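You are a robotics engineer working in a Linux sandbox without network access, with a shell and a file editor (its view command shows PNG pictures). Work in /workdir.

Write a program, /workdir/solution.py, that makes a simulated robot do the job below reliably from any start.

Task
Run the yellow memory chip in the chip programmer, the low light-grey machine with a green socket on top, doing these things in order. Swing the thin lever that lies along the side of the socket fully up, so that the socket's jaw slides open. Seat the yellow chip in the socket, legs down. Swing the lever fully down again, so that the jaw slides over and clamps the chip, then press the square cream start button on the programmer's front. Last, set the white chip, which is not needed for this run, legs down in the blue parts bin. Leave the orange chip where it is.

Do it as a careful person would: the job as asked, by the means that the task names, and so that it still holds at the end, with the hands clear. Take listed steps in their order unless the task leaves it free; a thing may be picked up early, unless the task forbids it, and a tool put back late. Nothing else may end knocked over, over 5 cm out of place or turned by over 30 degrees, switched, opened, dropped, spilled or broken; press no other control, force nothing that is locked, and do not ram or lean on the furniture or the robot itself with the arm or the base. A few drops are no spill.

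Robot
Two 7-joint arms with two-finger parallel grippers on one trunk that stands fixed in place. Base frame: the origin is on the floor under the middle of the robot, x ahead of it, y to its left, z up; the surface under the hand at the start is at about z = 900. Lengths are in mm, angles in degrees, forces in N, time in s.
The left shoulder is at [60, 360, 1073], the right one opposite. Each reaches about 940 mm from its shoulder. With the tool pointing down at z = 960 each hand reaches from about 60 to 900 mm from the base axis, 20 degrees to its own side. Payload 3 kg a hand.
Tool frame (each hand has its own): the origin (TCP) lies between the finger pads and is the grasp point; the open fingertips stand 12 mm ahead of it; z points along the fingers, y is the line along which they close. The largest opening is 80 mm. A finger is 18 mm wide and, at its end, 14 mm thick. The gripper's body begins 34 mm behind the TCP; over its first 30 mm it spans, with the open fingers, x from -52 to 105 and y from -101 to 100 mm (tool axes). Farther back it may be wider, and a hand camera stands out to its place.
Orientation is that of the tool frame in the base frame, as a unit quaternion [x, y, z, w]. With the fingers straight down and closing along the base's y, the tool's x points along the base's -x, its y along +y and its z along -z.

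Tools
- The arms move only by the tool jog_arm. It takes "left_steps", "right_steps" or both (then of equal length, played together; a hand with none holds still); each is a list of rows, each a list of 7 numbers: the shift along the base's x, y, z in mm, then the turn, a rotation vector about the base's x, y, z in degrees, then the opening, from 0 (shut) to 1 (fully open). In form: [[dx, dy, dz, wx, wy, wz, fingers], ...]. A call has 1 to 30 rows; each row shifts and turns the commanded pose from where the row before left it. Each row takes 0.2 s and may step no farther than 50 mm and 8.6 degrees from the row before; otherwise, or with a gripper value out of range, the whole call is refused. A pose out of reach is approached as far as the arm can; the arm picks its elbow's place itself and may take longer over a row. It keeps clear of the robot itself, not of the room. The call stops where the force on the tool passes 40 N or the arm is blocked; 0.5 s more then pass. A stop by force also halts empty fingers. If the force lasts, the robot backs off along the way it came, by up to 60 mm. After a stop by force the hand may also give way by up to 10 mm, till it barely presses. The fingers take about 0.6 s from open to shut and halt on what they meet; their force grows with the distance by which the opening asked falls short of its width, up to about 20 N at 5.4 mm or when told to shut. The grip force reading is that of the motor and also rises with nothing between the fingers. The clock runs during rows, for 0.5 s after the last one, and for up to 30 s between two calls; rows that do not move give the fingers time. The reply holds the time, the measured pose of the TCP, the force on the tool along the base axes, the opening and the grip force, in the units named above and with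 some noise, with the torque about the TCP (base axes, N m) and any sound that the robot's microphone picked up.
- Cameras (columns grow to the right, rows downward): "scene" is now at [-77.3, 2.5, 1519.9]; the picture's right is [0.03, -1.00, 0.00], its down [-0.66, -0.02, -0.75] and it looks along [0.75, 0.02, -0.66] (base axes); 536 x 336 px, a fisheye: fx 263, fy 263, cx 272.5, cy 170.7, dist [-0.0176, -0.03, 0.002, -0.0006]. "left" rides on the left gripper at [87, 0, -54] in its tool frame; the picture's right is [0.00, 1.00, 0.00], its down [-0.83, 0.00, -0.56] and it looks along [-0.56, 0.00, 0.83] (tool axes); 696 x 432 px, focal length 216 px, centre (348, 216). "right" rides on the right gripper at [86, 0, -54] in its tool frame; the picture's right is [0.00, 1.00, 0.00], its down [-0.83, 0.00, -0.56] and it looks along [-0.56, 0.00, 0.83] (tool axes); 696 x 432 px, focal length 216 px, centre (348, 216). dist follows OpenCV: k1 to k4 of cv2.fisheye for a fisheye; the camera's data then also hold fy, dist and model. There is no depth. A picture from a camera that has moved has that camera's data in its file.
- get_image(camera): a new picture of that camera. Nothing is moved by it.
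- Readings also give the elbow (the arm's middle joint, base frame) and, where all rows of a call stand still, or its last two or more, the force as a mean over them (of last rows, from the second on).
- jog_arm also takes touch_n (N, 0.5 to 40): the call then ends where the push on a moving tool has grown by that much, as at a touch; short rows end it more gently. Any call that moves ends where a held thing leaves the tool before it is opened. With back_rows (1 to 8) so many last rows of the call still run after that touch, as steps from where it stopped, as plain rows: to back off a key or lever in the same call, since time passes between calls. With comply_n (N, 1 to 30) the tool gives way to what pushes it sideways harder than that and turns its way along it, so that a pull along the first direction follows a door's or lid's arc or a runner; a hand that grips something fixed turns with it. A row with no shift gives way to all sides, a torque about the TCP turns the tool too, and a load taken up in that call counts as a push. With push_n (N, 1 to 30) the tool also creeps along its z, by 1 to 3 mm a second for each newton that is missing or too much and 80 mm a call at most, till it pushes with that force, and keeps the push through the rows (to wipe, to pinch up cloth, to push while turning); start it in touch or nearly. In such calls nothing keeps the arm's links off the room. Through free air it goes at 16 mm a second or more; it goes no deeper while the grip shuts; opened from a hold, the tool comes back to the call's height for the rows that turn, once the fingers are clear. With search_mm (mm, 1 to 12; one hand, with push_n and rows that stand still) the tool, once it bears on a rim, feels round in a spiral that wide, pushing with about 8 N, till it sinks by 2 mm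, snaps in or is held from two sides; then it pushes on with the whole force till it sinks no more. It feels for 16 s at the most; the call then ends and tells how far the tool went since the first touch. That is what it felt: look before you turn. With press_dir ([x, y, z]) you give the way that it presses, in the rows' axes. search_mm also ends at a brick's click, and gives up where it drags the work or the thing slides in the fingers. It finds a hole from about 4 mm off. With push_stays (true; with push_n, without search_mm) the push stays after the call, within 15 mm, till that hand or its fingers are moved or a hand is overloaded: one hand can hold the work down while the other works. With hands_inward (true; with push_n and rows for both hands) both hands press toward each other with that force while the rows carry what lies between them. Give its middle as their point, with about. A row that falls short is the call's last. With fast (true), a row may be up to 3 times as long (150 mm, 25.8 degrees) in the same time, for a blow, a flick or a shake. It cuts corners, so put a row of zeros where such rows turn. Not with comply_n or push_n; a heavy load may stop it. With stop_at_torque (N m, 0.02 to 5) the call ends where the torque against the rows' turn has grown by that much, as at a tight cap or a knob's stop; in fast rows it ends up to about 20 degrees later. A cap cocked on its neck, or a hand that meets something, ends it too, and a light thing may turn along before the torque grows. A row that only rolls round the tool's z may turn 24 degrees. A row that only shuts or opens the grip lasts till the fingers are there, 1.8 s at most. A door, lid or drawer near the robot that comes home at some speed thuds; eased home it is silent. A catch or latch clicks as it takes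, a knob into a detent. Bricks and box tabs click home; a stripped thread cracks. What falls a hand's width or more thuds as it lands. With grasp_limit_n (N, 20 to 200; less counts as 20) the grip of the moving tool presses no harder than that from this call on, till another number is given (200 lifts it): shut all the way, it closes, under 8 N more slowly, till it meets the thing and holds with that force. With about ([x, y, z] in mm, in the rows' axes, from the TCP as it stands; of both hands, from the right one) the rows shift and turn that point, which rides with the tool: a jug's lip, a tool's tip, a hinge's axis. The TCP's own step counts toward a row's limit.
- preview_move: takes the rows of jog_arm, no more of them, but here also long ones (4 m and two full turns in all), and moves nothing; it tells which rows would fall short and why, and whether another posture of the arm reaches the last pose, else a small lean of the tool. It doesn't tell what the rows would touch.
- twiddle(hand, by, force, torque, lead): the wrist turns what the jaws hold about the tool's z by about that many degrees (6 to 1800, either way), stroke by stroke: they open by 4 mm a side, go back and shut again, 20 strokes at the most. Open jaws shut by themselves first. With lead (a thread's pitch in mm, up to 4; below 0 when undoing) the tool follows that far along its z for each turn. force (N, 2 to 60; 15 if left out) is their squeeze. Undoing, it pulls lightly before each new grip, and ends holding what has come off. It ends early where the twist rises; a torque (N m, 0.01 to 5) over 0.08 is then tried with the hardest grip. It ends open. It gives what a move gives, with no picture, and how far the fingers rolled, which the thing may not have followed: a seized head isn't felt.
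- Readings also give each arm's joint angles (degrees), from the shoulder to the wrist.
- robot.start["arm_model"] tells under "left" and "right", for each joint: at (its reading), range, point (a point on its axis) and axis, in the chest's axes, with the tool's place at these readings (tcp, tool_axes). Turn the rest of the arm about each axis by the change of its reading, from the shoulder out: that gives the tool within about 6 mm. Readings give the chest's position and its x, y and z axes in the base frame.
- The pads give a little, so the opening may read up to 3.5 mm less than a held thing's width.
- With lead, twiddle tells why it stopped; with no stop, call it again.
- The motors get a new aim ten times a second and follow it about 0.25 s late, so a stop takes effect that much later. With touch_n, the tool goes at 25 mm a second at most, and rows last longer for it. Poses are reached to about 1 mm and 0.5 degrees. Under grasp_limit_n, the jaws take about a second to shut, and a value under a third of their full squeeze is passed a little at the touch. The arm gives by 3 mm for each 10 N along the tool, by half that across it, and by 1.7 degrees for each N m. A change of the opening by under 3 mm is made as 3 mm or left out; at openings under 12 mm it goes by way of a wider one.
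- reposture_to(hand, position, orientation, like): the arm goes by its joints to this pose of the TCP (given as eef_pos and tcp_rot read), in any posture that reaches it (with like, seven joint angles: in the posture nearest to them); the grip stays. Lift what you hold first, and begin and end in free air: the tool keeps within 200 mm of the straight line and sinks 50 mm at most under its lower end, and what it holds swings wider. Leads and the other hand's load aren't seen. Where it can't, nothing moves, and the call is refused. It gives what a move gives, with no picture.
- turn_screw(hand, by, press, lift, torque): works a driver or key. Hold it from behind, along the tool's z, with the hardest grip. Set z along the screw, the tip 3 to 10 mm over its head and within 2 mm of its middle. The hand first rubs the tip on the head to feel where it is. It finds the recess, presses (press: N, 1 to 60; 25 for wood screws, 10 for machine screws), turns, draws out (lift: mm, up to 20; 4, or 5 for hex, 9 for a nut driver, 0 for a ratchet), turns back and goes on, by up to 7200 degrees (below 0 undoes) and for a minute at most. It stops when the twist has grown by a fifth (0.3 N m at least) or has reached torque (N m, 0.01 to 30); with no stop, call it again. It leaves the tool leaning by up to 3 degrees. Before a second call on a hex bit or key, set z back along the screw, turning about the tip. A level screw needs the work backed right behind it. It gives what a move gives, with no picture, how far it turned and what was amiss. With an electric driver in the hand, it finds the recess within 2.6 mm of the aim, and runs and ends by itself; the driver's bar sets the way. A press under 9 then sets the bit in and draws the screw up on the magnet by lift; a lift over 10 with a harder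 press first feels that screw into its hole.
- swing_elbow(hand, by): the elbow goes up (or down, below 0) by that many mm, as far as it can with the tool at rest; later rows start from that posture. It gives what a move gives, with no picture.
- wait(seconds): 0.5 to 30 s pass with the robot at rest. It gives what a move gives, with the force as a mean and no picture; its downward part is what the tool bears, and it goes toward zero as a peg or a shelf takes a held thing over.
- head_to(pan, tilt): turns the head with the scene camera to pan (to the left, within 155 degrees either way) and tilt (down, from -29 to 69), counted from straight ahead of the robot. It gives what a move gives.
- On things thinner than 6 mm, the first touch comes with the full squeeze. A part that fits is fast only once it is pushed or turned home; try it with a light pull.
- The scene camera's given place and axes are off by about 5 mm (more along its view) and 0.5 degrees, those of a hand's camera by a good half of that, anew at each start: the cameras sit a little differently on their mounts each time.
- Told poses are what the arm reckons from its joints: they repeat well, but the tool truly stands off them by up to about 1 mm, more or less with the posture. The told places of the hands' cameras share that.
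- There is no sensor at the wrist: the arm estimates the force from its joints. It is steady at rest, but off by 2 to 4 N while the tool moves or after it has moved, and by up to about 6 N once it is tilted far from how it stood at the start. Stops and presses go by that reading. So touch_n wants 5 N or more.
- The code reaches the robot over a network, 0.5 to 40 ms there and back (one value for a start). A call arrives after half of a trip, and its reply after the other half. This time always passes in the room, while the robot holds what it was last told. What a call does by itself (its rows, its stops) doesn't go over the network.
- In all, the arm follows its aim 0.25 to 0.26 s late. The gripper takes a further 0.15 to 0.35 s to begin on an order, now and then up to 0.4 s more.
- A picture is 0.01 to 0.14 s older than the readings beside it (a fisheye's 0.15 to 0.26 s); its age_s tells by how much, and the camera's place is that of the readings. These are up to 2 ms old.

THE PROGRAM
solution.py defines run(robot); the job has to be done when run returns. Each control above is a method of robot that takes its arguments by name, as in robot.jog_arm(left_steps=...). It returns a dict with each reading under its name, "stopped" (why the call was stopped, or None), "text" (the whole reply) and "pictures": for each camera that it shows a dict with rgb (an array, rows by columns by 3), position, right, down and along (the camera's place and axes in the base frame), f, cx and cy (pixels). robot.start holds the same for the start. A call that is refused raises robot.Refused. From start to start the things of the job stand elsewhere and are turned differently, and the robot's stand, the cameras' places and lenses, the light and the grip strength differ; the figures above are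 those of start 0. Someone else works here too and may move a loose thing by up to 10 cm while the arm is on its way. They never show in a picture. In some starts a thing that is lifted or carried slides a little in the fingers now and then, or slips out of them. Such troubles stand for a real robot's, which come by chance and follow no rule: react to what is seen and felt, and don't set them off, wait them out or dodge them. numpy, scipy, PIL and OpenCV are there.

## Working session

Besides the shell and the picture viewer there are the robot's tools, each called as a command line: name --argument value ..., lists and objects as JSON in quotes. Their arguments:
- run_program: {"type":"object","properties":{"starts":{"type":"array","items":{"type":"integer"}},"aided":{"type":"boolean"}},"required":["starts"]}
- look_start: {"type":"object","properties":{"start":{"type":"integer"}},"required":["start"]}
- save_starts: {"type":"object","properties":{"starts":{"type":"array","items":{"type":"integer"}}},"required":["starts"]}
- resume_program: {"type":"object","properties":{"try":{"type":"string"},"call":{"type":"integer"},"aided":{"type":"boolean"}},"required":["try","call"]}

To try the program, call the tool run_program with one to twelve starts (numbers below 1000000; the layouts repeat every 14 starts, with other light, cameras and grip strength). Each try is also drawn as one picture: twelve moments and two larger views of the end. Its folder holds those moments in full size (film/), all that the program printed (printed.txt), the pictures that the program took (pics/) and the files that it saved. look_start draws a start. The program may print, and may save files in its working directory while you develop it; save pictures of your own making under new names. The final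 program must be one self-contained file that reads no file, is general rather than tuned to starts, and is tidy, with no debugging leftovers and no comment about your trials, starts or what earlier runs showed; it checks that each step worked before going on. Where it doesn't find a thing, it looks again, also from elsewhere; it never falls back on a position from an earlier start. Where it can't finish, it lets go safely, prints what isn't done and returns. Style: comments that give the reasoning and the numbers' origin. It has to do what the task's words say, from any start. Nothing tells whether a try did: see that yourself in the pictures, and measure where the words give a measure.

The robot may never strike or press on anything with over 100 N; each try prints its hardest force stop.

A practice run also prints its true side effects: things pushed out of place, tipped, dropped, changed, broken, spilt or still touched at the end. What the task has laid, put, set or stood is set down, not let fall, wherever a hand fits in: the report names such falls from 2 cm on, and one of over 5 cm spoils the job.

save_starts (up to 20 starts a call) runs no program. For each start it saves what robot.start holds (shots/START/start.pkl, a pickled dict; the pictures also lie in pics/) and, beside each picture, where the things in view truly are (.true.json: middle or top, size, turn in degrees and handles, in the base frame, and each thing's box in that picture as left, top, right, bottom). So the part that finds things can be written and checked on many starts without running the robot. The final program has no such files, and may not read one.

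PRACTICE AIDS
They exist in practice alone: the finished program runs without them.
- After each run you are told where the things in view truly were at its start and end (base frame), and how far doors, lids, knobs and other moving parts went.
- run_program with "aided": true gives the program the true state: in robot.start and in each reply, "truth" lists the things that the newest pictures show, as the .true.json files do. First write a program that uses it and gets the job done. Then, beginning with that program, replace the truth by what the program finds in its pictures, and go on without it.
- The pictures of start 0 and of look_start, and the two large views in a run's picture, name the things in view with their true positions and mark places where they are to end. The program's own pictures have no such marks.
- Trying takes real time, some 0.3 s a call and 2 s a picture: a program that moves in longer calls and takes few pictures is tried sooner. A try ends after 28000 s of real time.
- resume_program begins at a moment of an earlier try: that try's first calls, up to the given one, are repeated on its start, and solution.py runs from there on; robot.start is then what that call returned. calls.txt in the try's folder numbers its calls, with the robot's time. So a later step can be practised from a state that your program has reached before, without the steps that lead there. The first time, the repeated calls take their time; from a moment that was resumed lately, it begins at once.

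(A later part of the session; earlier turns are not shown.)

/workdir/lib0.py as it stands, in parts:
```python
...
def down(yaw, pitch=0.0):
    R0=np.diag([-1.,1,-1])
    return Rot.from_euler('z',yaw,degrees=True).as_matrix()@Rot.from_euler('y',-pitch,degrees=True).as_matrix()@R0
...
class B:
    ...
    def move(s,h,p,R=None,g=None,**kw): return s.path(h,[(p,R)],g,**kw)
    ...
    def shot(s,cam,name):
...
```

run_program --starts '[0]' --aided true

```text
start 0: the program ran to its end; ended at 99 s after 84 calls; force stops 0; side effects: none; picture: runs/004_start0/film.png
truly, at the start (base frame, mm): boot memory chip middle [363.0, -279.0, 905.0], turned -100.0 degrees; chip socket top [743.0, -671.0, 964.0], turned -135.0 degrees; chip programmer start button middle [645.0, -664.0, 933.0], slid to -0.0 (shut 0.0, open 3.0); blank memory chip middle [658.0, 21.0, 905.0], turned -45.0 degrees; parts bin top [577.0, -169.0, 904.0], turned 12.0 degrees; rechargeable cell middle [261.0, -692.0, 907.0], turned -135.0 degrees; air nozzle middle [343.0, -746.0, 913.0], turned -135.0 degrees; rechargeable cell middle [288.0, -718.0, 907.0], turned -135.0 degrees; test memory chip middle [619.0, -343.0, 905.0], turned -135.0 degrees; cell charger start button middle [525.0, -806.0, 933.0], slid to -0.0 (shut 0.0, open 3.0); air nozzle middle [308.0, -781.0, 913.0], turned -135.0 degrees; chip eraser start button middle [755.0, -463.0, 933.0], slid to -0.0 (shut 0.0, open 3.0); socket jaw middle [749.0, -678.0, 967.0], slid to 4.3 (shut 0.0, open 4.0); cell charger middle [605.0, -816.0, 934.0], turned -45.0 degrees; resistor substrate middle [795.0, -251.0, 909.0], turned -135.0 degrees
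truly, at the end (base frame, mm): chip socket top [743.0, -673.0, 964.0], turned -134.0 degrees; blank memory chip middle [658.0, 21.0, 905.0], turned -45.0 degrees; parts bin top [577.0, -169.0, 904.0], turned 12.0 degrees; test memory chip middle [619.0, -343.0, 905.0], turned -135.0 degrees; resistor substrate middle [795.0, -251.0, 909.0], turned -135.0 degrees; resistor substrate middle [840.0, -206.0, 909.0], turned -135.0 degrees; black work tray top [863.0, -184.0, 903.0], turned -135.0 degrees; resistor substrate middle [885.0, -161.0, 909.0], turned -135.0 degrees; chip eraser start button middle [755.0, -463.0, 933.0], slid to -0.0 (shut 0.0, open 3.0); resistor substrate middle [931.0, -116.0, 909.0], turned -135.0 degrees; eraser drawer middle [840.0, -465.0, 973.0], slid to 0.0 (shut 0.0, open 115.0); chip eraser middle [870.0, -495.0, 967.0], turned -45.0 degrees
truly, parts that move: chip programmer start button slides from 0 (shut) to 3 (open) mm: -0 at the start, -0 to -0 on the way, -0 at the end; cell charger start button slides from 0 (shut) to 3 (open) mm: -0 at the start, -0 to -0 on the way, -0 at the end; chip eraser start button slides from 0 (shut) to 3 (open) mm: -0 at the start, -0 to -0 on the way, -0 at the end; socket jaw slides from 0 (shut) to 4 (open) mm: 4.3 at the start, 0 to 4.3 on the way, 4.3 at the end; eraser drawer slides from 0 (shut) to 115 (open) mm: 0 at the start, 0 to 0 on the way, 0 at the end; socket lever turns from 0 (shut) to 85 (open) degrees: 4.2 at the start, 0 to 85 on the way, 84.9 at the end; resistance tester start button slides from 0 (shut) to 3 (open) mm: -0 at the start, -0 to -0 on the way, -0 at the end
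boot memory chip [-1.5 -0.8  7. ] -134.0 8 [964.0, 978.0]
 r t65.2 at [-33.4 -41.6  59.6] err [-0.5 -0.3  0.7] [-0.  -0.1  0. ] F [-0.4  2.1  1.6] w 0.0 15.7  
     n socket lever 85.0
     n boot memory chip [-1.5 -0.8  7. ] -134.0 8 [964.0, 978.0]
 r t66.8 at [-131.   -64.1   56.4] err [-0.6  0.1  0.3] [-0.1  0.  -0.2] F [ 0.9  0.8 -0.9] w 0.0 15.8  
 r t67.8 at [-106.2  -63.9  -24.1] err [-0.8  0.2 -0.2] [-0.   0.2 -0.2] F [ 1.3  3.8 -0.5] w 0.0 15.7  
     o socket lever 85.0
     o boot memory chip [-1.5 -0.8  7. ] -134.0 8 [964.0, 978.0]
btn r t71.6 at [-90.  -64.1 -24.2] err [-0.6 -0.  -0.3] [-0.   0.2 -0.2] F [1.7 1.6 0.7] w 0.0 15.4  
     p boot memory chip [-1.5 -0.8  7. ] -134.0 8 [964.0, 978.0]
btn r t72.3 at [-89.1 -63.9 -24.1] err [-0.7  0.2 -0.2] [-0.   0.2 -0.2] F [0.1 1.5 1.2] w 0.0 15.4  
     p0 boot memory chip [-1.5 -0.8  7. ] -134.0 8 [964.0, 978.0]
btn r t73.0 at [-88.2 -64.1 -23.8] err [-0.9  0.1  0.1] [-0.   0.2 -0.2] F [-1.1  1.8  1.1] w 0.0 15.2  
     p1 boot memory chip [-1.5 -0.8  7. ] -134.0 8 [964.0, 978.0]
btn r t73.8 at [-87.6 -63.9 -23.4] err [-1.2  0.3  0.5] [-0.   0.2 -0.2] F [-1.3  1.6  0.9] w 0.0 16.0  
     p2 boot memory chip [-1.5 -0.8  7. ] -134.0 8 [964.0, 978.0]
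btn r t74.5 at [-87.  -63.7 -23.5] err [-1.7  0.4  0.4] [-0.   0.2 -0.2] F [-2.1  1.6  0.9] w 0.0 15.8  ['heard: click']
     p3 boot memory chip [-1.5 -0.8  7. ] -134.0 8 [964.0, 978.0]
 r t75.3 at [-120.6  -64.6  -24.9] err [-0.2 -0.4 -1. ] [ 0.1  0.1 -0.2] F [ 1.6  2.1 -0.4] w 0.0 15.3  
 r t76.6 at [-130.5    0.2   60.2] err [-0.5  0.2  0.2] [ 0.1  0.3 -0. ] F [1.  2.  0.3] w 79.4 0.0  
     q socket lever 84.9
     q boot memory chip [-1.5 -0.8  7. ] -134.0 8 [964.0, 978.0]
     r socket lever 84.9
     r boot memory chip [-1.5 -0.8  7. ] -134.0 8 [964.0, 978.0]
     s socket lever 84.9
     s boot memory chip [-1.5 -0.8  7. ] -134.0 8 [964.0, 978.0]
 l t92.2 at [-681.9  479.9  186. ] err [-0.1 -0.1  0. ] [-0.2 -0.  -0.1] F [ 0.6 -0.4 -0.1] w 80.0 0.0  
 r t94.7 at [-473.2  238.   139.7] err [-0.8 -0.2 -0.3] [-0.3 -0.   0.1] F [2.2 1.8 0.4] w 79.4 0.1  
     t boot memory chip [-1.5 -0.8  7. ] -134.0 8 [964.0, 978.0]
 r t95.7 at [-473.5  237.6   69.7] err [-1.1 -0.6 -0.3] [-0.1 -0.1  0.1] F [-0.2  1.6  2. ] w 79.4 0.0  
     u boot memory chip [-1.5 -0.8  7. ] -134.0 8 [964.0, 978.0]
 r t98.7 at [-473.5  238.    70. ] err [-1.1 -0.2  0. ] [0.  0.  0.1] F [-0.1  1.5  1.2] w 79.4 0.0  
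     v boot memory chip [-1.5 -0.8  7. ] -134.0 8 [964.0, 978.0]
```

```bash
cd /workdir/runs/004_start0; head -66 printed.txt | grep -v "socket lever 85\|socket lever 0.0" | cut -c1-200; python3 - <<'E'
import cv2,numpy as np
def crop(f,x,y,w,h,s):
    im=cv2.imread(f)[::-1,::-1]
    return cv2.resize(im[y:y+h,x:x+w],None,fx=s,fy=s,interpolation=cv2.INTER_CUBIC)
a=np.hstack([crop(f,278,90,140,110,3.6) for f in ('e.png','g.png','h.png')])
b=np.hstack([crop(f,278,90,140,110,3.6) for f in ('i.png',)]+[crop('j.png',278,140,140,110,3.6),crop('n.png',238,110,140,110,3.6)])
cv2.imwrite('../../pics/v.png',np.vstack([a,b]))
E
```

```text
 r t3.0 at [-60.7  -0.6 121.3] err [-0.7 -0.6  1.3] [-0.1 -0.1  0.1] F [0.5 0.6 1. ] w 25.6 0.0  
 r t4.9 at [-33.7 -41.   39.1] err [-0.8  0.3  0.2] [-0.1 -0.1  0.1] F [-0.8  0.7  1.2] w 25.6 0.0  
 r t5.7 at [-33.3 -40.8  15.9] err [-0.4  0.5  0.5] [-0.1  0.   0.1] F [-1.1 -0.6 -0.4] w 25.6 0.0  
 r t6.8 at [-33.4 -41.   15.8] err [-0.5  0.3  0.4] [-0.1 -0.1 -0. ] F [-1.6 -0.9  0.5] w 9.6 19.9  
 r t8.8 at [-23.1 -40.9  39.3] err [-0.9  0.4  0.3] [-0.1  0.   0.1] F [-0.1 -0.3 -1.2] w 9.6 20.7  
 r t10.7 at [  1.3 -41.   50.7] err [-0.6  0.3  2.1] [-0.1  0.   0.1] F [-2.1  0.5  4.2] w 9.6 20.1  
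 r t11.8 at [  1.3 -41.   49.1] err [-0.6  0.3  0.5] [-0.1  0.   0.1] F [-1.   1.1  0.4] w 25.6 0.0  
     a socket lever 4.2
     a boot memory chip [-546.     9.1  -59. ] -100.0 0 [900.0, 909.0]
 r t12.7 at [-25.7 -40.7  49.8] err [-0.7  0.6  0.8] [-0.1 -0.1  0.1] F [-0.1 -0.1 -0.2] w 25.6 0.0  
 r t13.8 at [-25.5 -40.7  49.4] err [-0.5  0.6  0.4] [-0.1 -0.1  0.1] F [0.1 0.4 0. ] w 0.0 15.8  
push r t17.5 at [-12.8 -40.7  49.8] err [-2.8  0.6  0.8] [-0.1 -0.1  0.1] F [-0.4  1.7  1.7] w 0.0 15.5 stopped in row 16 (right hand): the force on the tool changed by as mu 
     b boot memory chip [-546.     9.1  -59. ] -100.0 0 [900.0, 909.0]
 r t18.2 at [-24.7 -41.4  48.5] err [ 0.3 -0.1 -0.5] [0. 0. 0.] F [1.1 2.1 1.4] w 0.0 15.8  
 r t19.8 at [-60.    0.  119.6] err [ 0.  -0.  -0.4] [0. 0. 0.] F [1.2 0.6 0.3] w 40.0 0.0  
 r t22.5 at [-546.3    7.4   55.4] err [-0.4 -1.8 -0.6] [-0.3 -0.2 -0.6] F [0.5 2.2 1.3] w 40.0 0.1  
 r t24.2 at [-546.7    8.5  -25. ] err [-0.8 -0.6 -1. ] [ 0.   0.  -0.1] F [1.  0.3 2.4] w 40.0 0.1  
     c boot memory chip [-546.     9.1  -59. ] -100.0 0 [900.0, 909.0]
 r t25.7 at [-546.     8.4  -47.4] err [ 0.  -0.7 -0.4] [-0.1 -0.1 -0.1] F [-0.7 -0.3  0.5] w 40.0 0.1  
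fine r t26.4 at [-546.1    8.4  -47.4] err [-0.1 -1.2 -0.7] [-0.1 -0.1 -0.1] F [-0.8 -0.4  0.4] w 40.0 0.2  
fine r t27.1 at [-545.3    9.   -46.2] err [ 0.6 -1.1  0.2] [-0.1 -0.1 -0.1] F [0.  0.7 0.8] w 40.0 0.0  
fine r t27.8 at [-546.8    9.3  -47.5] err [-0.5 -0.9 -0.5] [-0.1 -0.1 -0.1] F [0.4 1.2 0.6] w 40.0 0.0  
fine r t28.5 at [-546.     9.5  -47.4] err [-0.2 -0.6 -0.8] [-0.1 -0.1 -0.1] F [-0.3  1.   0.8] w 40.0 0.1  
fine r t29.2 at [-545.     9.1  -46.4] err [ 0.8 -0.7 -0. ] [-0.1 -0.1 -0.1] F [-0.3  1.4  0.8] w 40.0 0.1  
     d boot memory chip [-546.     9.1  -59. ] -100.0 0 [900.0, 909.0]
 r t30.4 at [-545.     9.1  -46.4] err [ 0.8 -0.7 -0. ] [-0.1 -0.1 -0.1] F [-0.3  1.3  0.8] w 14.6 19.5  
     e boot memory chip [-545.3    9.8  -59. ] -100.0 0 [900.0, 909.0]
 r t31.1 at [-546.     8.3   -4.7] err [-0.1 -0.8 -0.7] [ 0.   0.  -0.1] F [-0.4  1.5  0.8] w 14.6 20.0  
     f boot memory chip [-546.7    8.4  -18. ] -100.0 0 [942.0, 951.0]
 r t34.2 at [-150.7   -0.8   59.5] err [-0.7 -0.8 -0.5] [ 0.  -0.4 -0.1] F [-1.5  1.2 -0.6] w 14.6 20.0  
 r t35.5 at [-0.7  0.1 61.2] err [-0.7  0.1  1.2] [ 0.  -0.4 -0.1] F [-1.5  0.5 -0.2] w 14.6 20.7  
 r t37.0 at [-0.3 -1.  26. ] err [-0.3 -1.   0. ] [ 0.  -0.4 -0.1] F [-0.7  1.3  1.2] w 14.6 20.3  
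fine r t37.7 at [ 0.1 -0.1 26. ] err [-0.1 -0.8  0. ] [ 0.  -0.4 -0.1] F [-0.6  1.6  1.1] w 14.6 20.2  
     g boot memory chip [ 0.6 -0.1 11. ] -135.0 3 [970.0, 980.0]
seat r t39.6 at [ 0.3 -0.4 24.7] err [ 0.3 -0.4 11.7] [ 0.  -0.4 -0.1] F [-1.6  1.8  1.6] w 14.6 20.2 stopped in row 7 (right hand): the force on the tool changed by as muc 
     h boot memory chip [ 0.6 -0.1 10. ] -135.0 2 [969.0, 979.0]
 r t41.5 at [ 0.4 -0.4 23.8] err [ 0.1 -0.  -0.9] [0. 0. 0.] F [-0.8  1.3  1.1] w 25.6 0.0  
     i boot memory chip [-0.1 -0.8  7. ] -134.0 8 [964.0, 978.0]
 r t42.2 at [-0.8  0.6 33.6] err [-0.8  0.6 -1.4] [0.1 0.  0. ] F [-0.1  1.5  0.7] w 25.6 0.0  
 r t43.3 at [-0.6  0.6 34. ] err [-0.6  0.6 -1. ] [0.1 0.  0.1] F [0.9 1.1 0.3] w 0.0 15.6  
press r t46.4 at [-0.4  0.6 25.6] err [-0.4  0.6  8.6] [0.1 0.  0. ] F [1.8 1.3 1.3] w 0.0 15.7 stopped in row 13 (right hand): the force on the tool changed by as mu 
 r t47.6 at [ 0.   0.  59.8] err [ 0.   0.  -0.2] [-0.1 -0.  -0. ] F [0.4 1.9 2.1] w 60.2 0.1  
     j boot memory chip [-0.1 -0.8  7. ] -134.0 8 [964.0, 978.0]
 r t50.5 at [-0.4 -0.2 79.8] err [-0.4 -0.2 -0.2] [ 0.1 -0.1 -0. ] F [-0.3  1.8  0.5] w 60.2 0.1  
     k boot memory chip [-0.1 -0.8  7. ] -134.0 8 [964.0, 978.0]
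 r t51.8 at [ -0.3 -41.4  68.8] err [-0.3 -0.1 -0.2] [-0.  -0.1 -0. ] F [0.1 1.4 1.7] w 26.4 0.1  
 r t52.5 at [ -0.5 -41.2  46.1] err [-0.5  0.1  0.6] [-0.1 -0.2 -0. ] F [-0.8  0.6  1.8] w 26.4 0.0  
 r t53.6 at [ -0.3 -41.9  45.3] err [-0.3 -0.6 -0.2] [-0.1 -0.2 -0. ] F [0.4 0.9 0.4] w 9.6 19.9  
 r t55.5 at [-23.1 -42.2  36.4] err [ 0.2 -0.9  0.6] [-0.  -0.4 -0. ] F [1.6 0.4 4. ] w 9.6 20.5  
 r t57.4 at [-33.  -42.3  18.8] err [-0.5 -1.   0.6] [-0.1 -0.3 -0. ] F [-0.6 -1.3  2.4] w 9.6 19.8  
 r t58.5 at [-32.3 -41.4  18.3] err [ 0.2 -0.1  0.1] [-0.1 -0.2 -0. ] F [-0.8  0.9  1.5] w 25.6 0.0  
     l socket lever 80.3
     l boot memory chip [-1.5 -0.8  7. ] -134.0 8 [964.0, 978.0]
 r t59.4 at [-32.7 -42.4  39.4] err [ 0.1 -1.1  0.5] [-0.1 -0.3 -0. ] F [-0.5  2.2  1.1] w 25.6 0.1  
 r t60.5 at [-32.7 -42.1  39. ] err [ 0.2 -0.8  0.1] [-0.1 -0.3 -0. ] F [0.1 2.8 0.7] w 0.0 15.9  
down r t64.4 at [-32.7 -41.8  26.8] err [ 0.1 -0.5  4.9] [-0.1 -0.2 -0. ] F [0.8 1.7 1.1] w 0.0 16.3 stopped in row 17 (right hand): the force on the tool changed by as mu 
     m boot memory chip [-1.5 -0.8  7. ] -134.0 8 [964.0, 978.0]
 r t65.2 at [-33.4 -41.6  59.6] err [-0.5 -0.3  0.7] [-0.  -0.1  0. ] F [-0.4  2.1  1.6] w 0.0 15.7  
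     n boot memory chip [-1.5 -0.8  7. ] -134.0 8 [964.0, 978.0]
 r t66.8 at [-131.   -64.1   56.4] err [-0.6  0.1  0.3] [-0.1  0.  -0.2] F [ 0.9  0.8 -0.9] w 0.0 15.8  
 r t67.8 at [-106.2  -63.9  -24.1] err [-0.8  0.2 -0.2] [-0.   0.2 -0.2] F [ 1.3  3.8 -0.5] w 0.0 15.7  
     o boot memory chip [-1.5 -0.8  7. ] -134.0 8 [964.0, 978.0]
btn r t71.6 at [-90.  -64.1 -24.2] err [-0.6 -0.  -0.3] [-0.   0.2 -0.2] F [1.7 1.6 0.7] w 0.0 15.4  
```

View /workdir/pics/v.png

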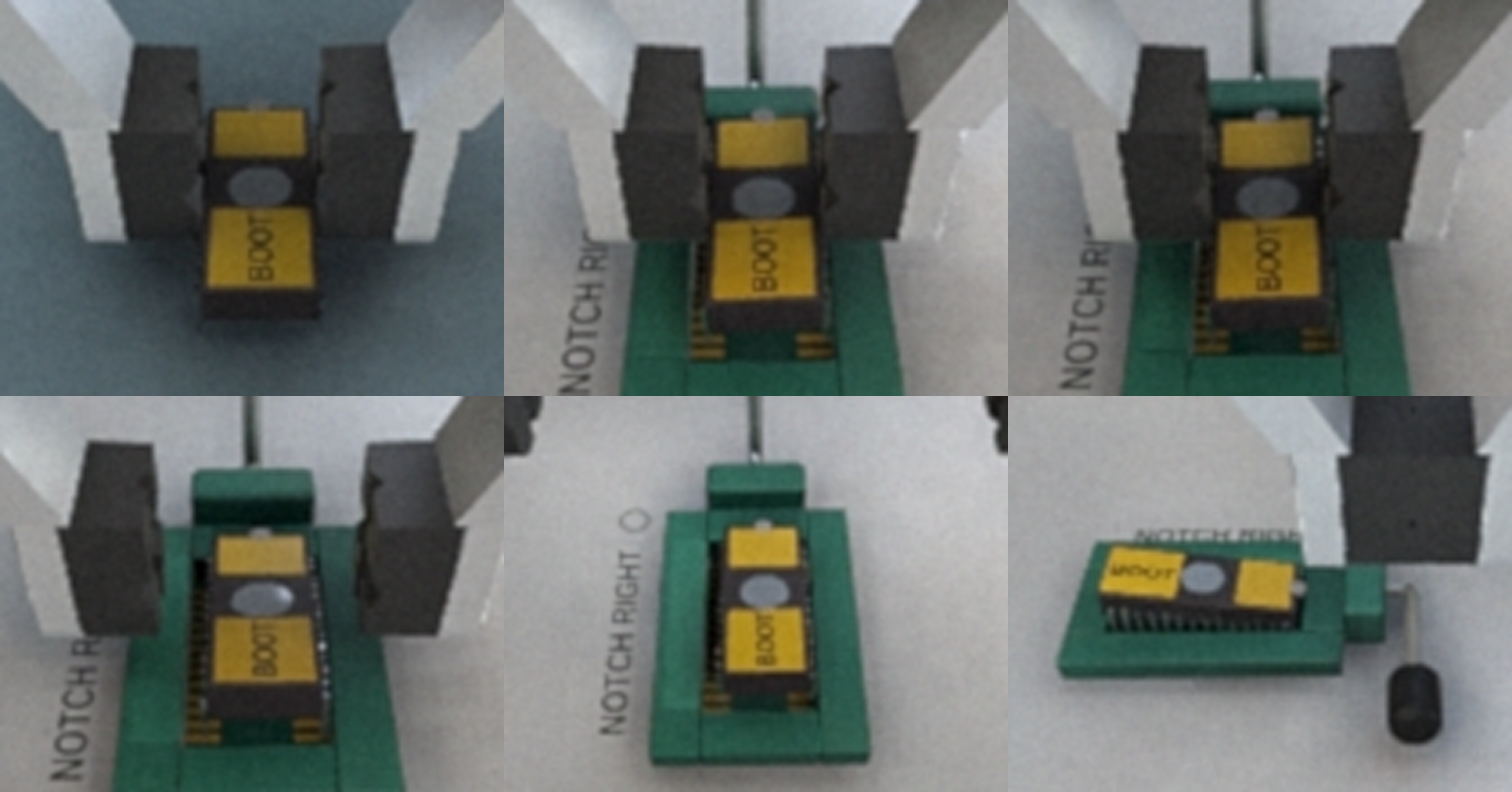

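```bash
cd /workdir/runs/004_start0; python3 - <<'E'
import cv2,numpy as np
def crop(f,x,y,w,h,s):
    im=cv2.imread(f)[::-1,::-1]
    return cv2.resize(im[y:y+h,x:x+w],None,fx=s,fy=s,interpolation=cv2.INTER_CUBIC)
a=np.hstack([crop(f,228,60,232,160,2) for f in ('q.png','r.png','s.png')])
b=np.hstack([crop(f,130,60,348,160,2) for f in ('o.png','p3.png')])
c=np.hstack([crop(f,0,0,696,432,1) for f in ('u.png','v.png')])
cv2.imwrite('../../pics/v.png',np.vstack([a,b,c]))
E
```

```text
(no output)
```

View /workdir/pics/v.png

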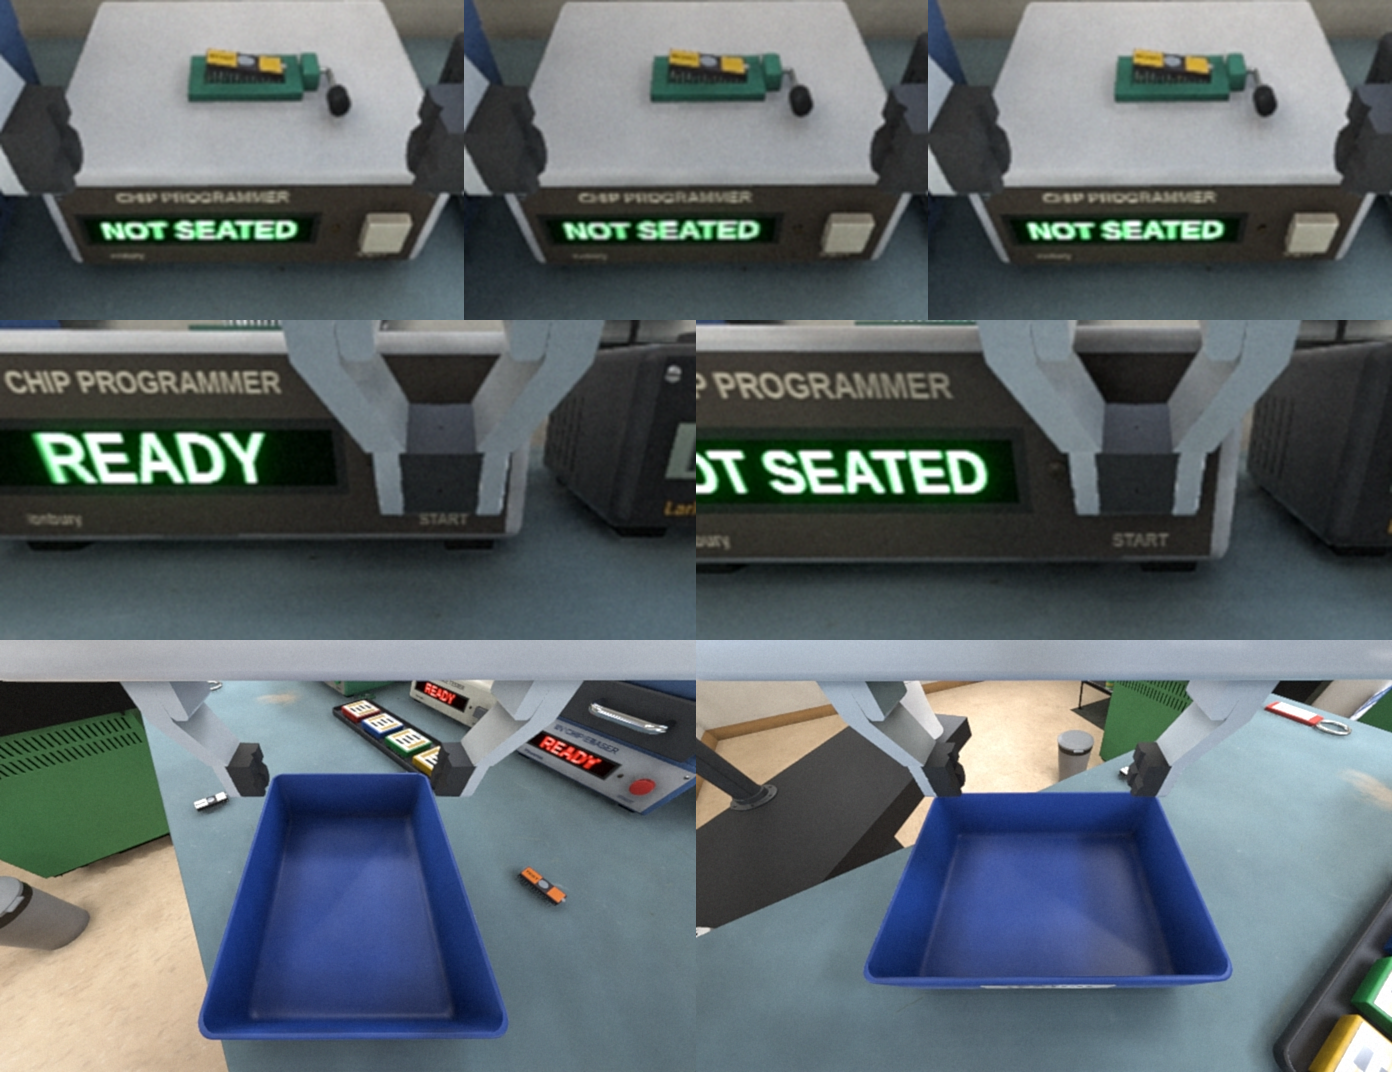

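```bash
cd /workdir; cat > ba.py <<'E'
import numpy as np, cv2, pickle
from scipy.spatial.transform import Rotation as Rot
from scipy.optimize import least_squares
from scipy.ndimage import map_coordinates
np.set_printoptions(precision=2,suppress=True,linewidth=160)
u=np.array([1,-1,0])/2**.5; v=np.array([1,1,0])/2**.5; z=np.array([0,0,1.])
def load(f):
    r=pickle.load(open(f,'rb')); p=list(r['pictures'].values())[0]
    p['R']=np.column_stack([p['right'],p['down'],p['along']]); U,_,V=np.linalg.svd(p['R']); p['R']=U@V
    p['lum']=cv2.GaussianBlur(p['rgb'].astype(np.float32).mean(2),(0,0),0.5)
    p['reading']=r.get('reading'); p['truth']=r.get('truth'); p['name']=f
    return p
def cam(p,c): return p['position']+p['R']@c[:3], p['R']@Rot.from_rotvec(c[3:6],degrees=True).as_matrix()
def proj(p,c,X):
    C,R=cam(p,c); d=(np.asarray(X,float)-C)@R
    return d[...,:2]/d[...,2:]*p['f']+[p['cx']-.5,p['cy']-.5]
def ray(p,c,q):
    C,R=cam(p,c); d=R@np.array([(q[0]-p['cx']+.5)/p['f'],(q[1]-p['cy']+.5)/p['f'],1]); return C,d/np.linalg.norm(d)
def ortho(p,c,O,ex,ey,w,h,s):
    xs=(np.arange(int(w*s))-w*s/2)/s; ys=(np.arange(int(h*s))-h*s/2)/s
    X=np.asarray(O,float)+xs[None,:,None]*ex+ys[:,None,None]*ey
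    q=proj(p,c,X).astype(np.float32)
    return cv2.remap(p['rgb'],q[...,0],q[...,1],cv2.INTER_CUBIC)
def grid(im,w,h,s,step=10):
    im=im.copy()
    for x in range(-int(w/2//step)*step,int(w/2)+1,step):
        for y in range(-int(h/2//step)*step,int(h/2)+1,step):
            cv2.drawMarker(im,(int(x*s+w*s/2),int(y*s+h*s/2)),(255,0,0) if x or y else (255,255,0),cv2.MARKER_CROSS,7,1)
    return im
def find_edges(p,c,X,T,N,pol,r,minstep=6):
    # X points, T tangents, N direction (3D) toward the side that is brighter when pol=+1
    q=proj(p,c,X); t=proj(p,c,X+T*.5)-q; t/=np.linalg.norm(t,axis=1,keepdims=True)
    n=np.stack([-t[:,1],t[:,0]],1); n*=np.sign(((proj(p,c,X+N*.5)-q)*n).sum(1))[:,None]
    s=np.arange(-r-.75,r+.76,.25)
    prof=0
    for k in (-1,0,1):
        P=q[:,None]+s[None,:,None]*n[:,None]+k*t[:,None]
        prof=prof+map_coordinates(p['lum'],[P[...,1],P[...,0]],order=3,mode='nearest')/3
    g=(prof[:,4:]-prof[:,:-4]); s=s[2:-2]
    g=np.where(pol[:,None]==0,np.abs(g),g*pol[:,None])
    i=g[:,1:-1].argmax(1)+1; a=np.arange(len(i))
    g0,g1,g2=g[a,i-1],g[a,i],g[a,i+1]
    ok=(g1>=g0)&(g1>=g2)&(g1>minstep)&(q[:,0]>3)&(q[:,0]<692)&(q[:,1]>3)&(q[:,1]<385)
    off=s[i]+.25*.5*(g0-g2)/np.minimum(g0-2*g1+g2,-1e-6)
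    return q+off[:,None]*n,n,ok
def fit(pics,model,x0,free,radii=(5,3,1.5,1.2),prior=None,verbose=True,scale=.2):
    x=dict(x0)
    for r in radii:
        obs=[]
        for p in pics:
            c,X,T,N,pol,sw,tag=model(p,x,None)
            obs.append(find_edges(p,c,X,T,N,pol,r)+(dict(x),tag))
        def res(a,split=False):
            y=dict(x); y.update(zip(free,a)); out=[]
            for p,(q,n,ok,xv,tag) in zip(pics,obs):
                c,X,T,N,pol,sw,_=model(p,y,xv)
                out.append((((proj(p,c,X)-q)*n).sum(1)-sw*pol)[ok])
            if split: return out
            if prior: out.append([(y[k]-m)/s*scale for k,(m,s) in prior.items()])
            return np.concatenate(out)
        s=least_squares(res,[x[k] for k in free],loss='soft_l1' if r>2 else 'cauchy',f_scale=scale*(2 if r>2 else 1),diff_step=None,x_scale='jac')
        x.update(zip(free,s.x))
    if verbose:
        print({k:round(float(x[k]),2) for k in free})
        for p,o,e in zip(pics,obs,res(s.x,True)):
            tag=o[4][o[2]]
            print(p['name'][-20:],len(e),'/',len(o[2]),'mad %.2f'%np.median(np.abs(e)),' '.join('%s:%.2f'%(t,np.median(e[tag==t])) for t in dict.fromkeys(tag)) if verbose>1 else '')
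    return x
def segs(E,step=1.5):
    X=[];T=[];N=[];pol=[];tag=[]
    for name,a,b,n,pl,k in E:
        a=np.array(a,float);b=np.array(b,float)
        X.append(a+(b-a)*np.linspace(0,1,k)[:,None]);T+=[(b-a)/np.linalg.norm(b-a)]*k;N+=[n]*k;pol+=[pl]*k;tag+=[name]*k
    return np.vstack(X),np.array(T),np.array(N,float),np.array(pol),np.array(tag)
def cpar(x): return np.array([x['c%d'%i] for i in range(6)])
E
cat > sock.py <<'E'
from ba import *
# socket frame: x = u (to the back), y = v (to the left), z up from the rim's top
def sockmodel(p,x,xv):
    xv=xv or x; c=cpar(x); k=p['grp']
    def pose(x): return np.array([x['x'+k],x['y'+k],x['z']]),Rot.from_euler('z',x['yaw'+k],degrees=True).as_matrix()
    O,R=pose(xv); C=(cam(p,cpar(xv))[0]-O)@R
    O,R=pose(x); a,b,H=x['a'],x['b'],x['H']; pa,pb=x['pa'],x['pb']; E=[]
    vis=lambda d:d>8
    for s,nm in ((1,'B'),(-1,'F')):
        d=s*C[0]-xv['a']
        if d<-4: E.append((nm+'t',[s*a,-b+2,0],[s*a,b-2,0],[s,0,0],1,24))
        if d>25: E+=[(nm+'b',[s*a,-b+2,-H],[s*a,b-2,-H],[s,0,0],1,24),(nm+'e',[s*a,-b+2,0],[s*a,b-2,0],[s,0,0],-1,12)]
    for s,nm in ((1,'L'),(-1,'R')):
        d=s*C[1]-xv['b']
        sp=[(-a+2,a-2,16)] if s>0 else [(-a+1.5,-a+4,3),(a-4,a-1.5,3)]
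        for x0,x1,n in sp:
            if d<-4: E.append((nm+'t',[x0,s*b,0],[x1,s*b,0],[0,s,0],1,n))
            if d>25: E+=[(nm+'b',[x0,s*b,-H],[x1,s*b,-H],[0,s,0],1,n),(nm+'e',[x0,s*b,0],[x1,s*b,0],[0,s,0],-1,n)]
        if s*C[1]<-25: E.append(('p'+nm,[-8,s*pb,0],[3,s*pb,0],[0,s,0],1,10))
    if abs(C[1])>50: E.append(('pF',[-pa,-17,0],[-pa,-14,0],[-1,0,0],1,3))
    X,T,N,pol,tag=segs(E)
    return c,O+X@R.T,T@R.T,N@R.T,pol,x['sw'],tag
if __name__=='__main__':
    pics=[load(f'runs/002_start0/{n}.pkl') for n in 'bcdefg']
    for p in pics: p['grp']='0'
    x=dict(x0=742.6,y0=-671.5,z=969,yaw0=-45,a=17.5,b=26.5,H=5,pa=10,pb=19,sw=0,**{'c%d'%i:0 for i in range(6)})
    pr={**{'c%d'%i:(0,3 if i<3 else .3) for i in range(6)},'z':(969,.05)}
    x=fit(pics,sockmodel,x,['x0','y0','z','yaw0','c0','c1','c2'],radii=(7,5,3),prior=pr)
    x=fit(pics,sockmodel,x,list(x),radii=(2,1.5,1.2,1.2),prior=pr,verbose=2)
    pickle.dump(x,open('x0.pkl','wb'))
    c=cpar(x)
    O=np.array([x['x0'],x['y0'],x['z']])
    ims=[grid(ortho(pics[i],c,O,-v,-u,80,50,10),80,50,10) for i in (1,3,4)]
    for n in 'jkl':
        p=load(f'runs/002_start0/{n}.pkl'); e=np.array([np.cos(np.radians(-100)),np.sin(np.radians(-100)),0])
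        ims.append(grid(ortho(p,c,[363,-279,909],e,np.cross(e,z),50,31.25,16),50,31.25,16,5))
    cv2.imwrite('pics/v.png',np.hstack([np.vstack(ims[:3]),np.vstack(ims[3:])])[:,:,::-1])
E
python3 sock.py
```

```text
{'x0': 743.77, 'y0': -671.69, 'z': 969.01, 'yaw0': -45.07, 'c0': 1.07, 'c1': 2.22, 'c2': 1.18}
uns/002_start0/b.pkl 82 / 82 mad 0.69 
uns/002_start0/c.pkl 82 / 82 mad 0.52 
uns/002_start0/d.pkl 81 / 82 mad 0.68 
uns/002_start0/e.pkl 89 / 89 mad 0.35 
uns/002_start0/f.pkl 99 / 99 mad 0.40 
uns/002_start0/g.pkl 79 / 82 mad 0.36 
{'x0': 743.75, 'y0': -671.71, 'z': 969.0, 'yaw0': -45.04, 'a': 18.22, 'b': 27.47, 'H': 3.84, 'pa': 10.18, 'pb': 19.87, 'sw': -0.07, 'c0': 0.83, 'c1': 2.54, 'c2': -2.33, 'c3': 0.26, 'c4': 0.11, 'c5': 0.06}
uns/002_start0/b.pkl 82 / 82 mad 0.35 Bt:0.02 Fb:0.73 Fe:0.47 Lt:-0.28 Rt:0.12
uns/002_start0/c.pkl 81 / 82 mad 0.19 Bt:0.75 Fb:-0.15 Fe:-0.05 Lt:-0.05 Rt:-0.35
uns/002_start0/d.pkl 82 / 82 mad 0.12 Bt:0.37 Fb:0.00 Fe:-0.28 Lt:-0.06 Rt:0.02
uns/002_start0/e.pkl 89 / 89 mad 0.12 Bt:-0.05 Ft:0.12 Lt:-0.46 pL:0.03 Rb:0.03 Re:0.49 pF:-0.06
uns/002_start0/f.pkl 99 / 99 mad 0.09 Bt:-0.02 Ft:0.03 Lb:0.15 Le:0.01 Rt:-0.67 pR:-0.02 pF:0.12
uns/002_start0/g.pkl 79 / 82 mad 0.05 Bt:0.01 Fb:-0.03 Fe:0.01 Lt:0.29 Rt:0.20
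```

View /workdir/pics/v.png

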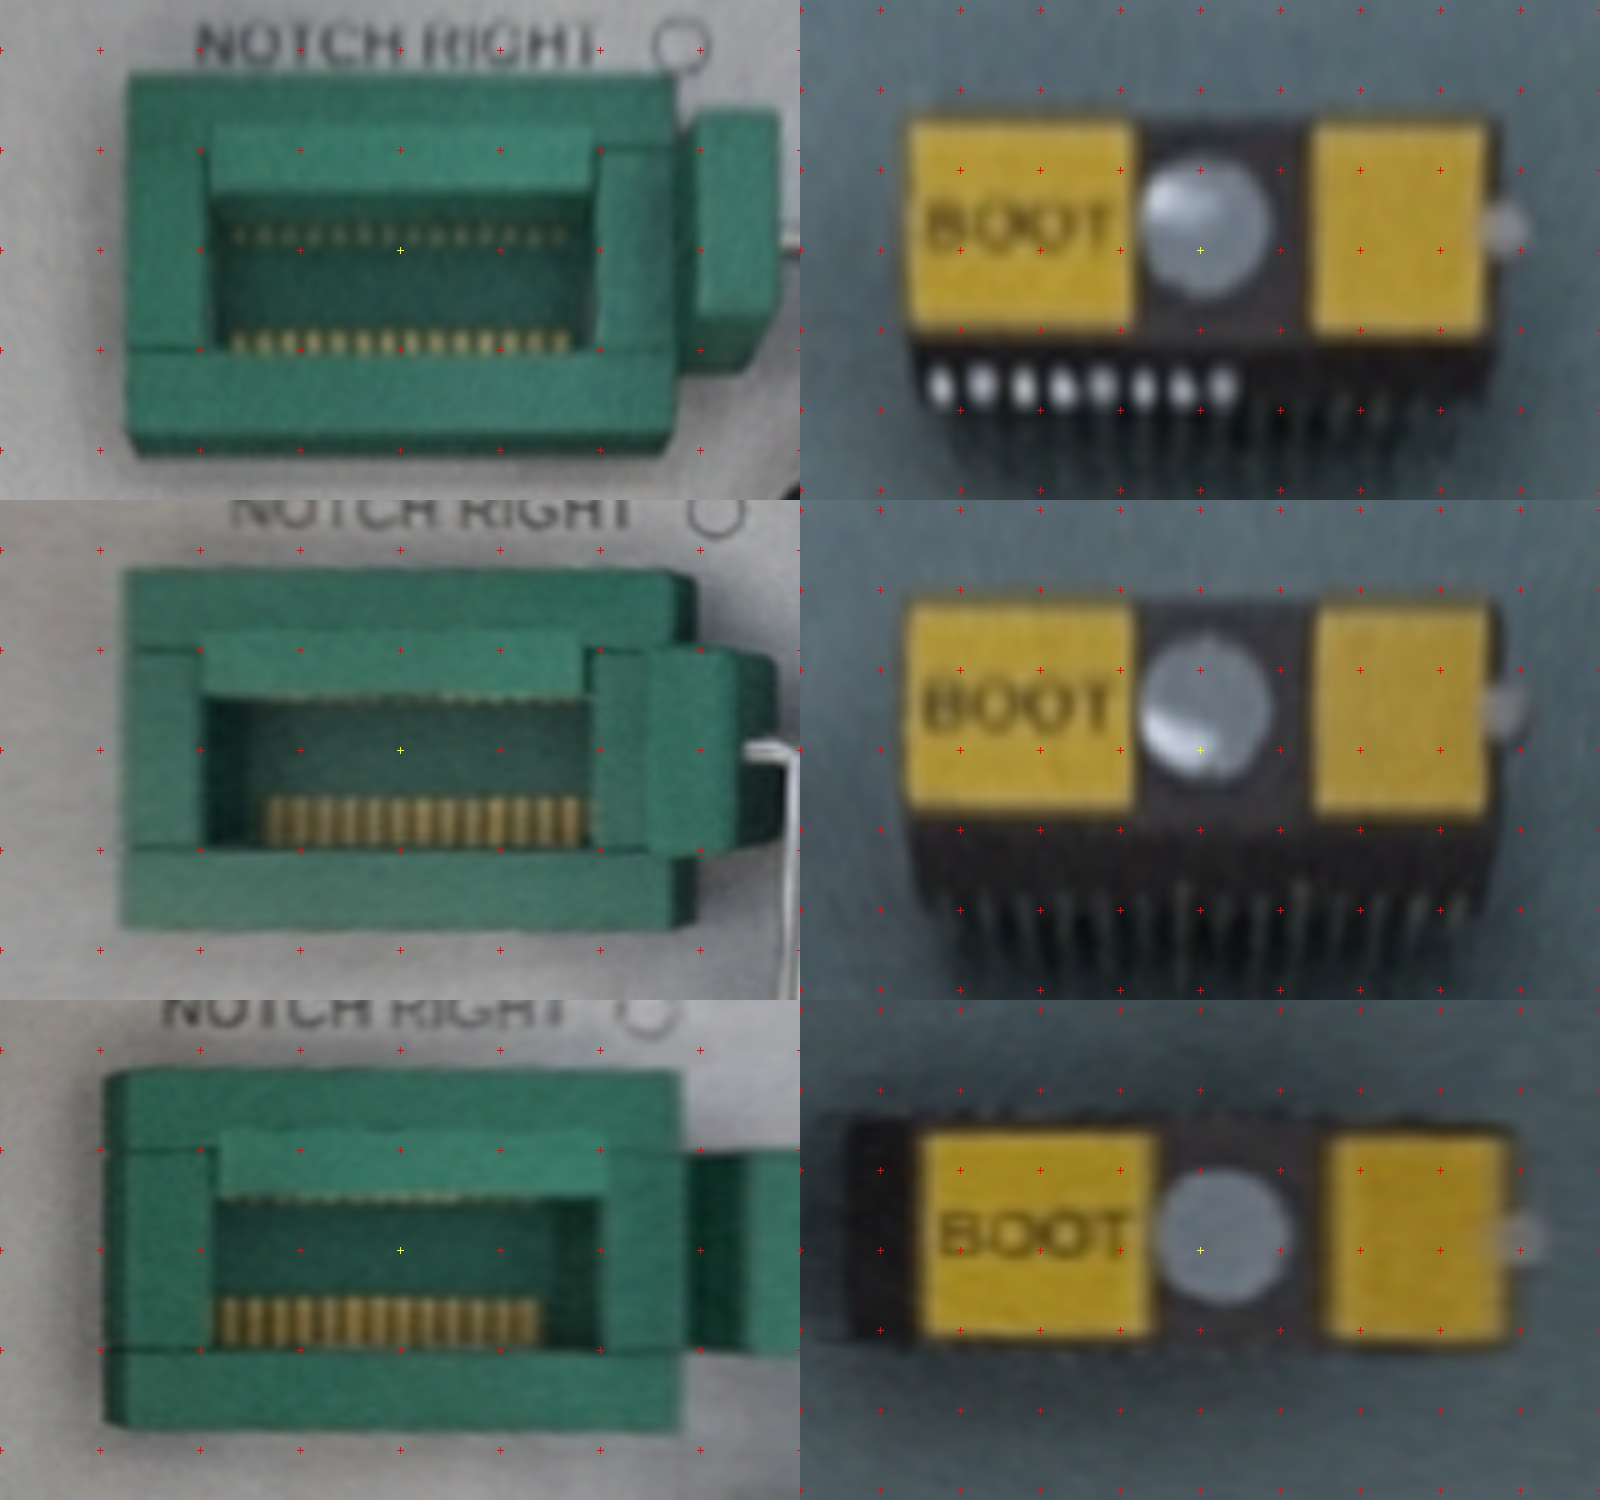

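```bash
cd /workdir; cat lib0.py > solution.py; cat >> solution.py <<'E'
def run(robot):
    b=B(robot); h='right'
    def T(r,n): return [t for t in r['truth'] if t['name']==n][0]
    S=np.array(T(robot.start,'chip socket')['top']); b.O=S
    Y=T(robot.start,'boot memory chip'); Bn=T(robot.start,'parts bin')
    def look(n,p,R,g=None):
        b.move(h,p,R,g); robot.wait(seconds=0.5); b.last=robot.wait(seconds=0.5); b.shot(h,n)
    b.move(h,S-60*u+160*z,down(-45),g=80)
    look('s0',S-10*u+70*z,down(-45))
    look('s1',S+5*u+35*z,down(-42)); b.shot(h,'s1b')
    look('s2',S+40*u+50*z,down(-55,-12))
    look('s3',S-25*u+45*z,down(-35,20))
    look('s4',S+20*v*0-20*v+45*z,down(-90))
    look('s5',S+40*z,down(-131))
    look('s6',S-30*v+55*z,down(-128,-10))
    b.move(h,S+70*z,down(-45))
    look('s7',S+20*v+50*z,down(0))
    look('s8',S+40*z,down(42))
    look('s9',S+10*v+50*z,down(50,15))
    b.move(h,S+70*z,down(-45))
    look('f0',S+45*u+22*z,down(-45),g=80)
    look('f1',S+45*u+22*z,down(-45),g=40)
    look('f2',S+45*u+22*z,down(-45),g=0)
    b.move(h,S-60*u+120*z,down(-45),g=80)
    look('b0',S-110*u-30*v+40*z,down(-45,10))
    look('b1',S-115*u-64*v+0*z,down(-45,25))
    b.move(h,S-160*u+120*z,down(-45),g=80)
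    C=np.array(Y['centre']); C[2]=900
    b.move(h,C+150*z,down(-45))
    look('c0',C+80*z,down(-45))
    look('c1',C+30*z,down(-5))
    look('c2',C+30*z,down(-90))
    look('c3',C+30*z+[20,0,0],down(30,-10))
    look('c4',C+40*z,down(100,10))
    b.move(h,C+150*z,down(0))
    b.move('left',[600,200,1150])
    P=np.array(Bn['top'])
    look('n0',P+140*z,down(0))
    look('n1',P+110*z,down(70))
    look('n2',P+110*z,down(-60))
    b.move(h,P+200*z,down(0))
E
```

```text
(no output)
```

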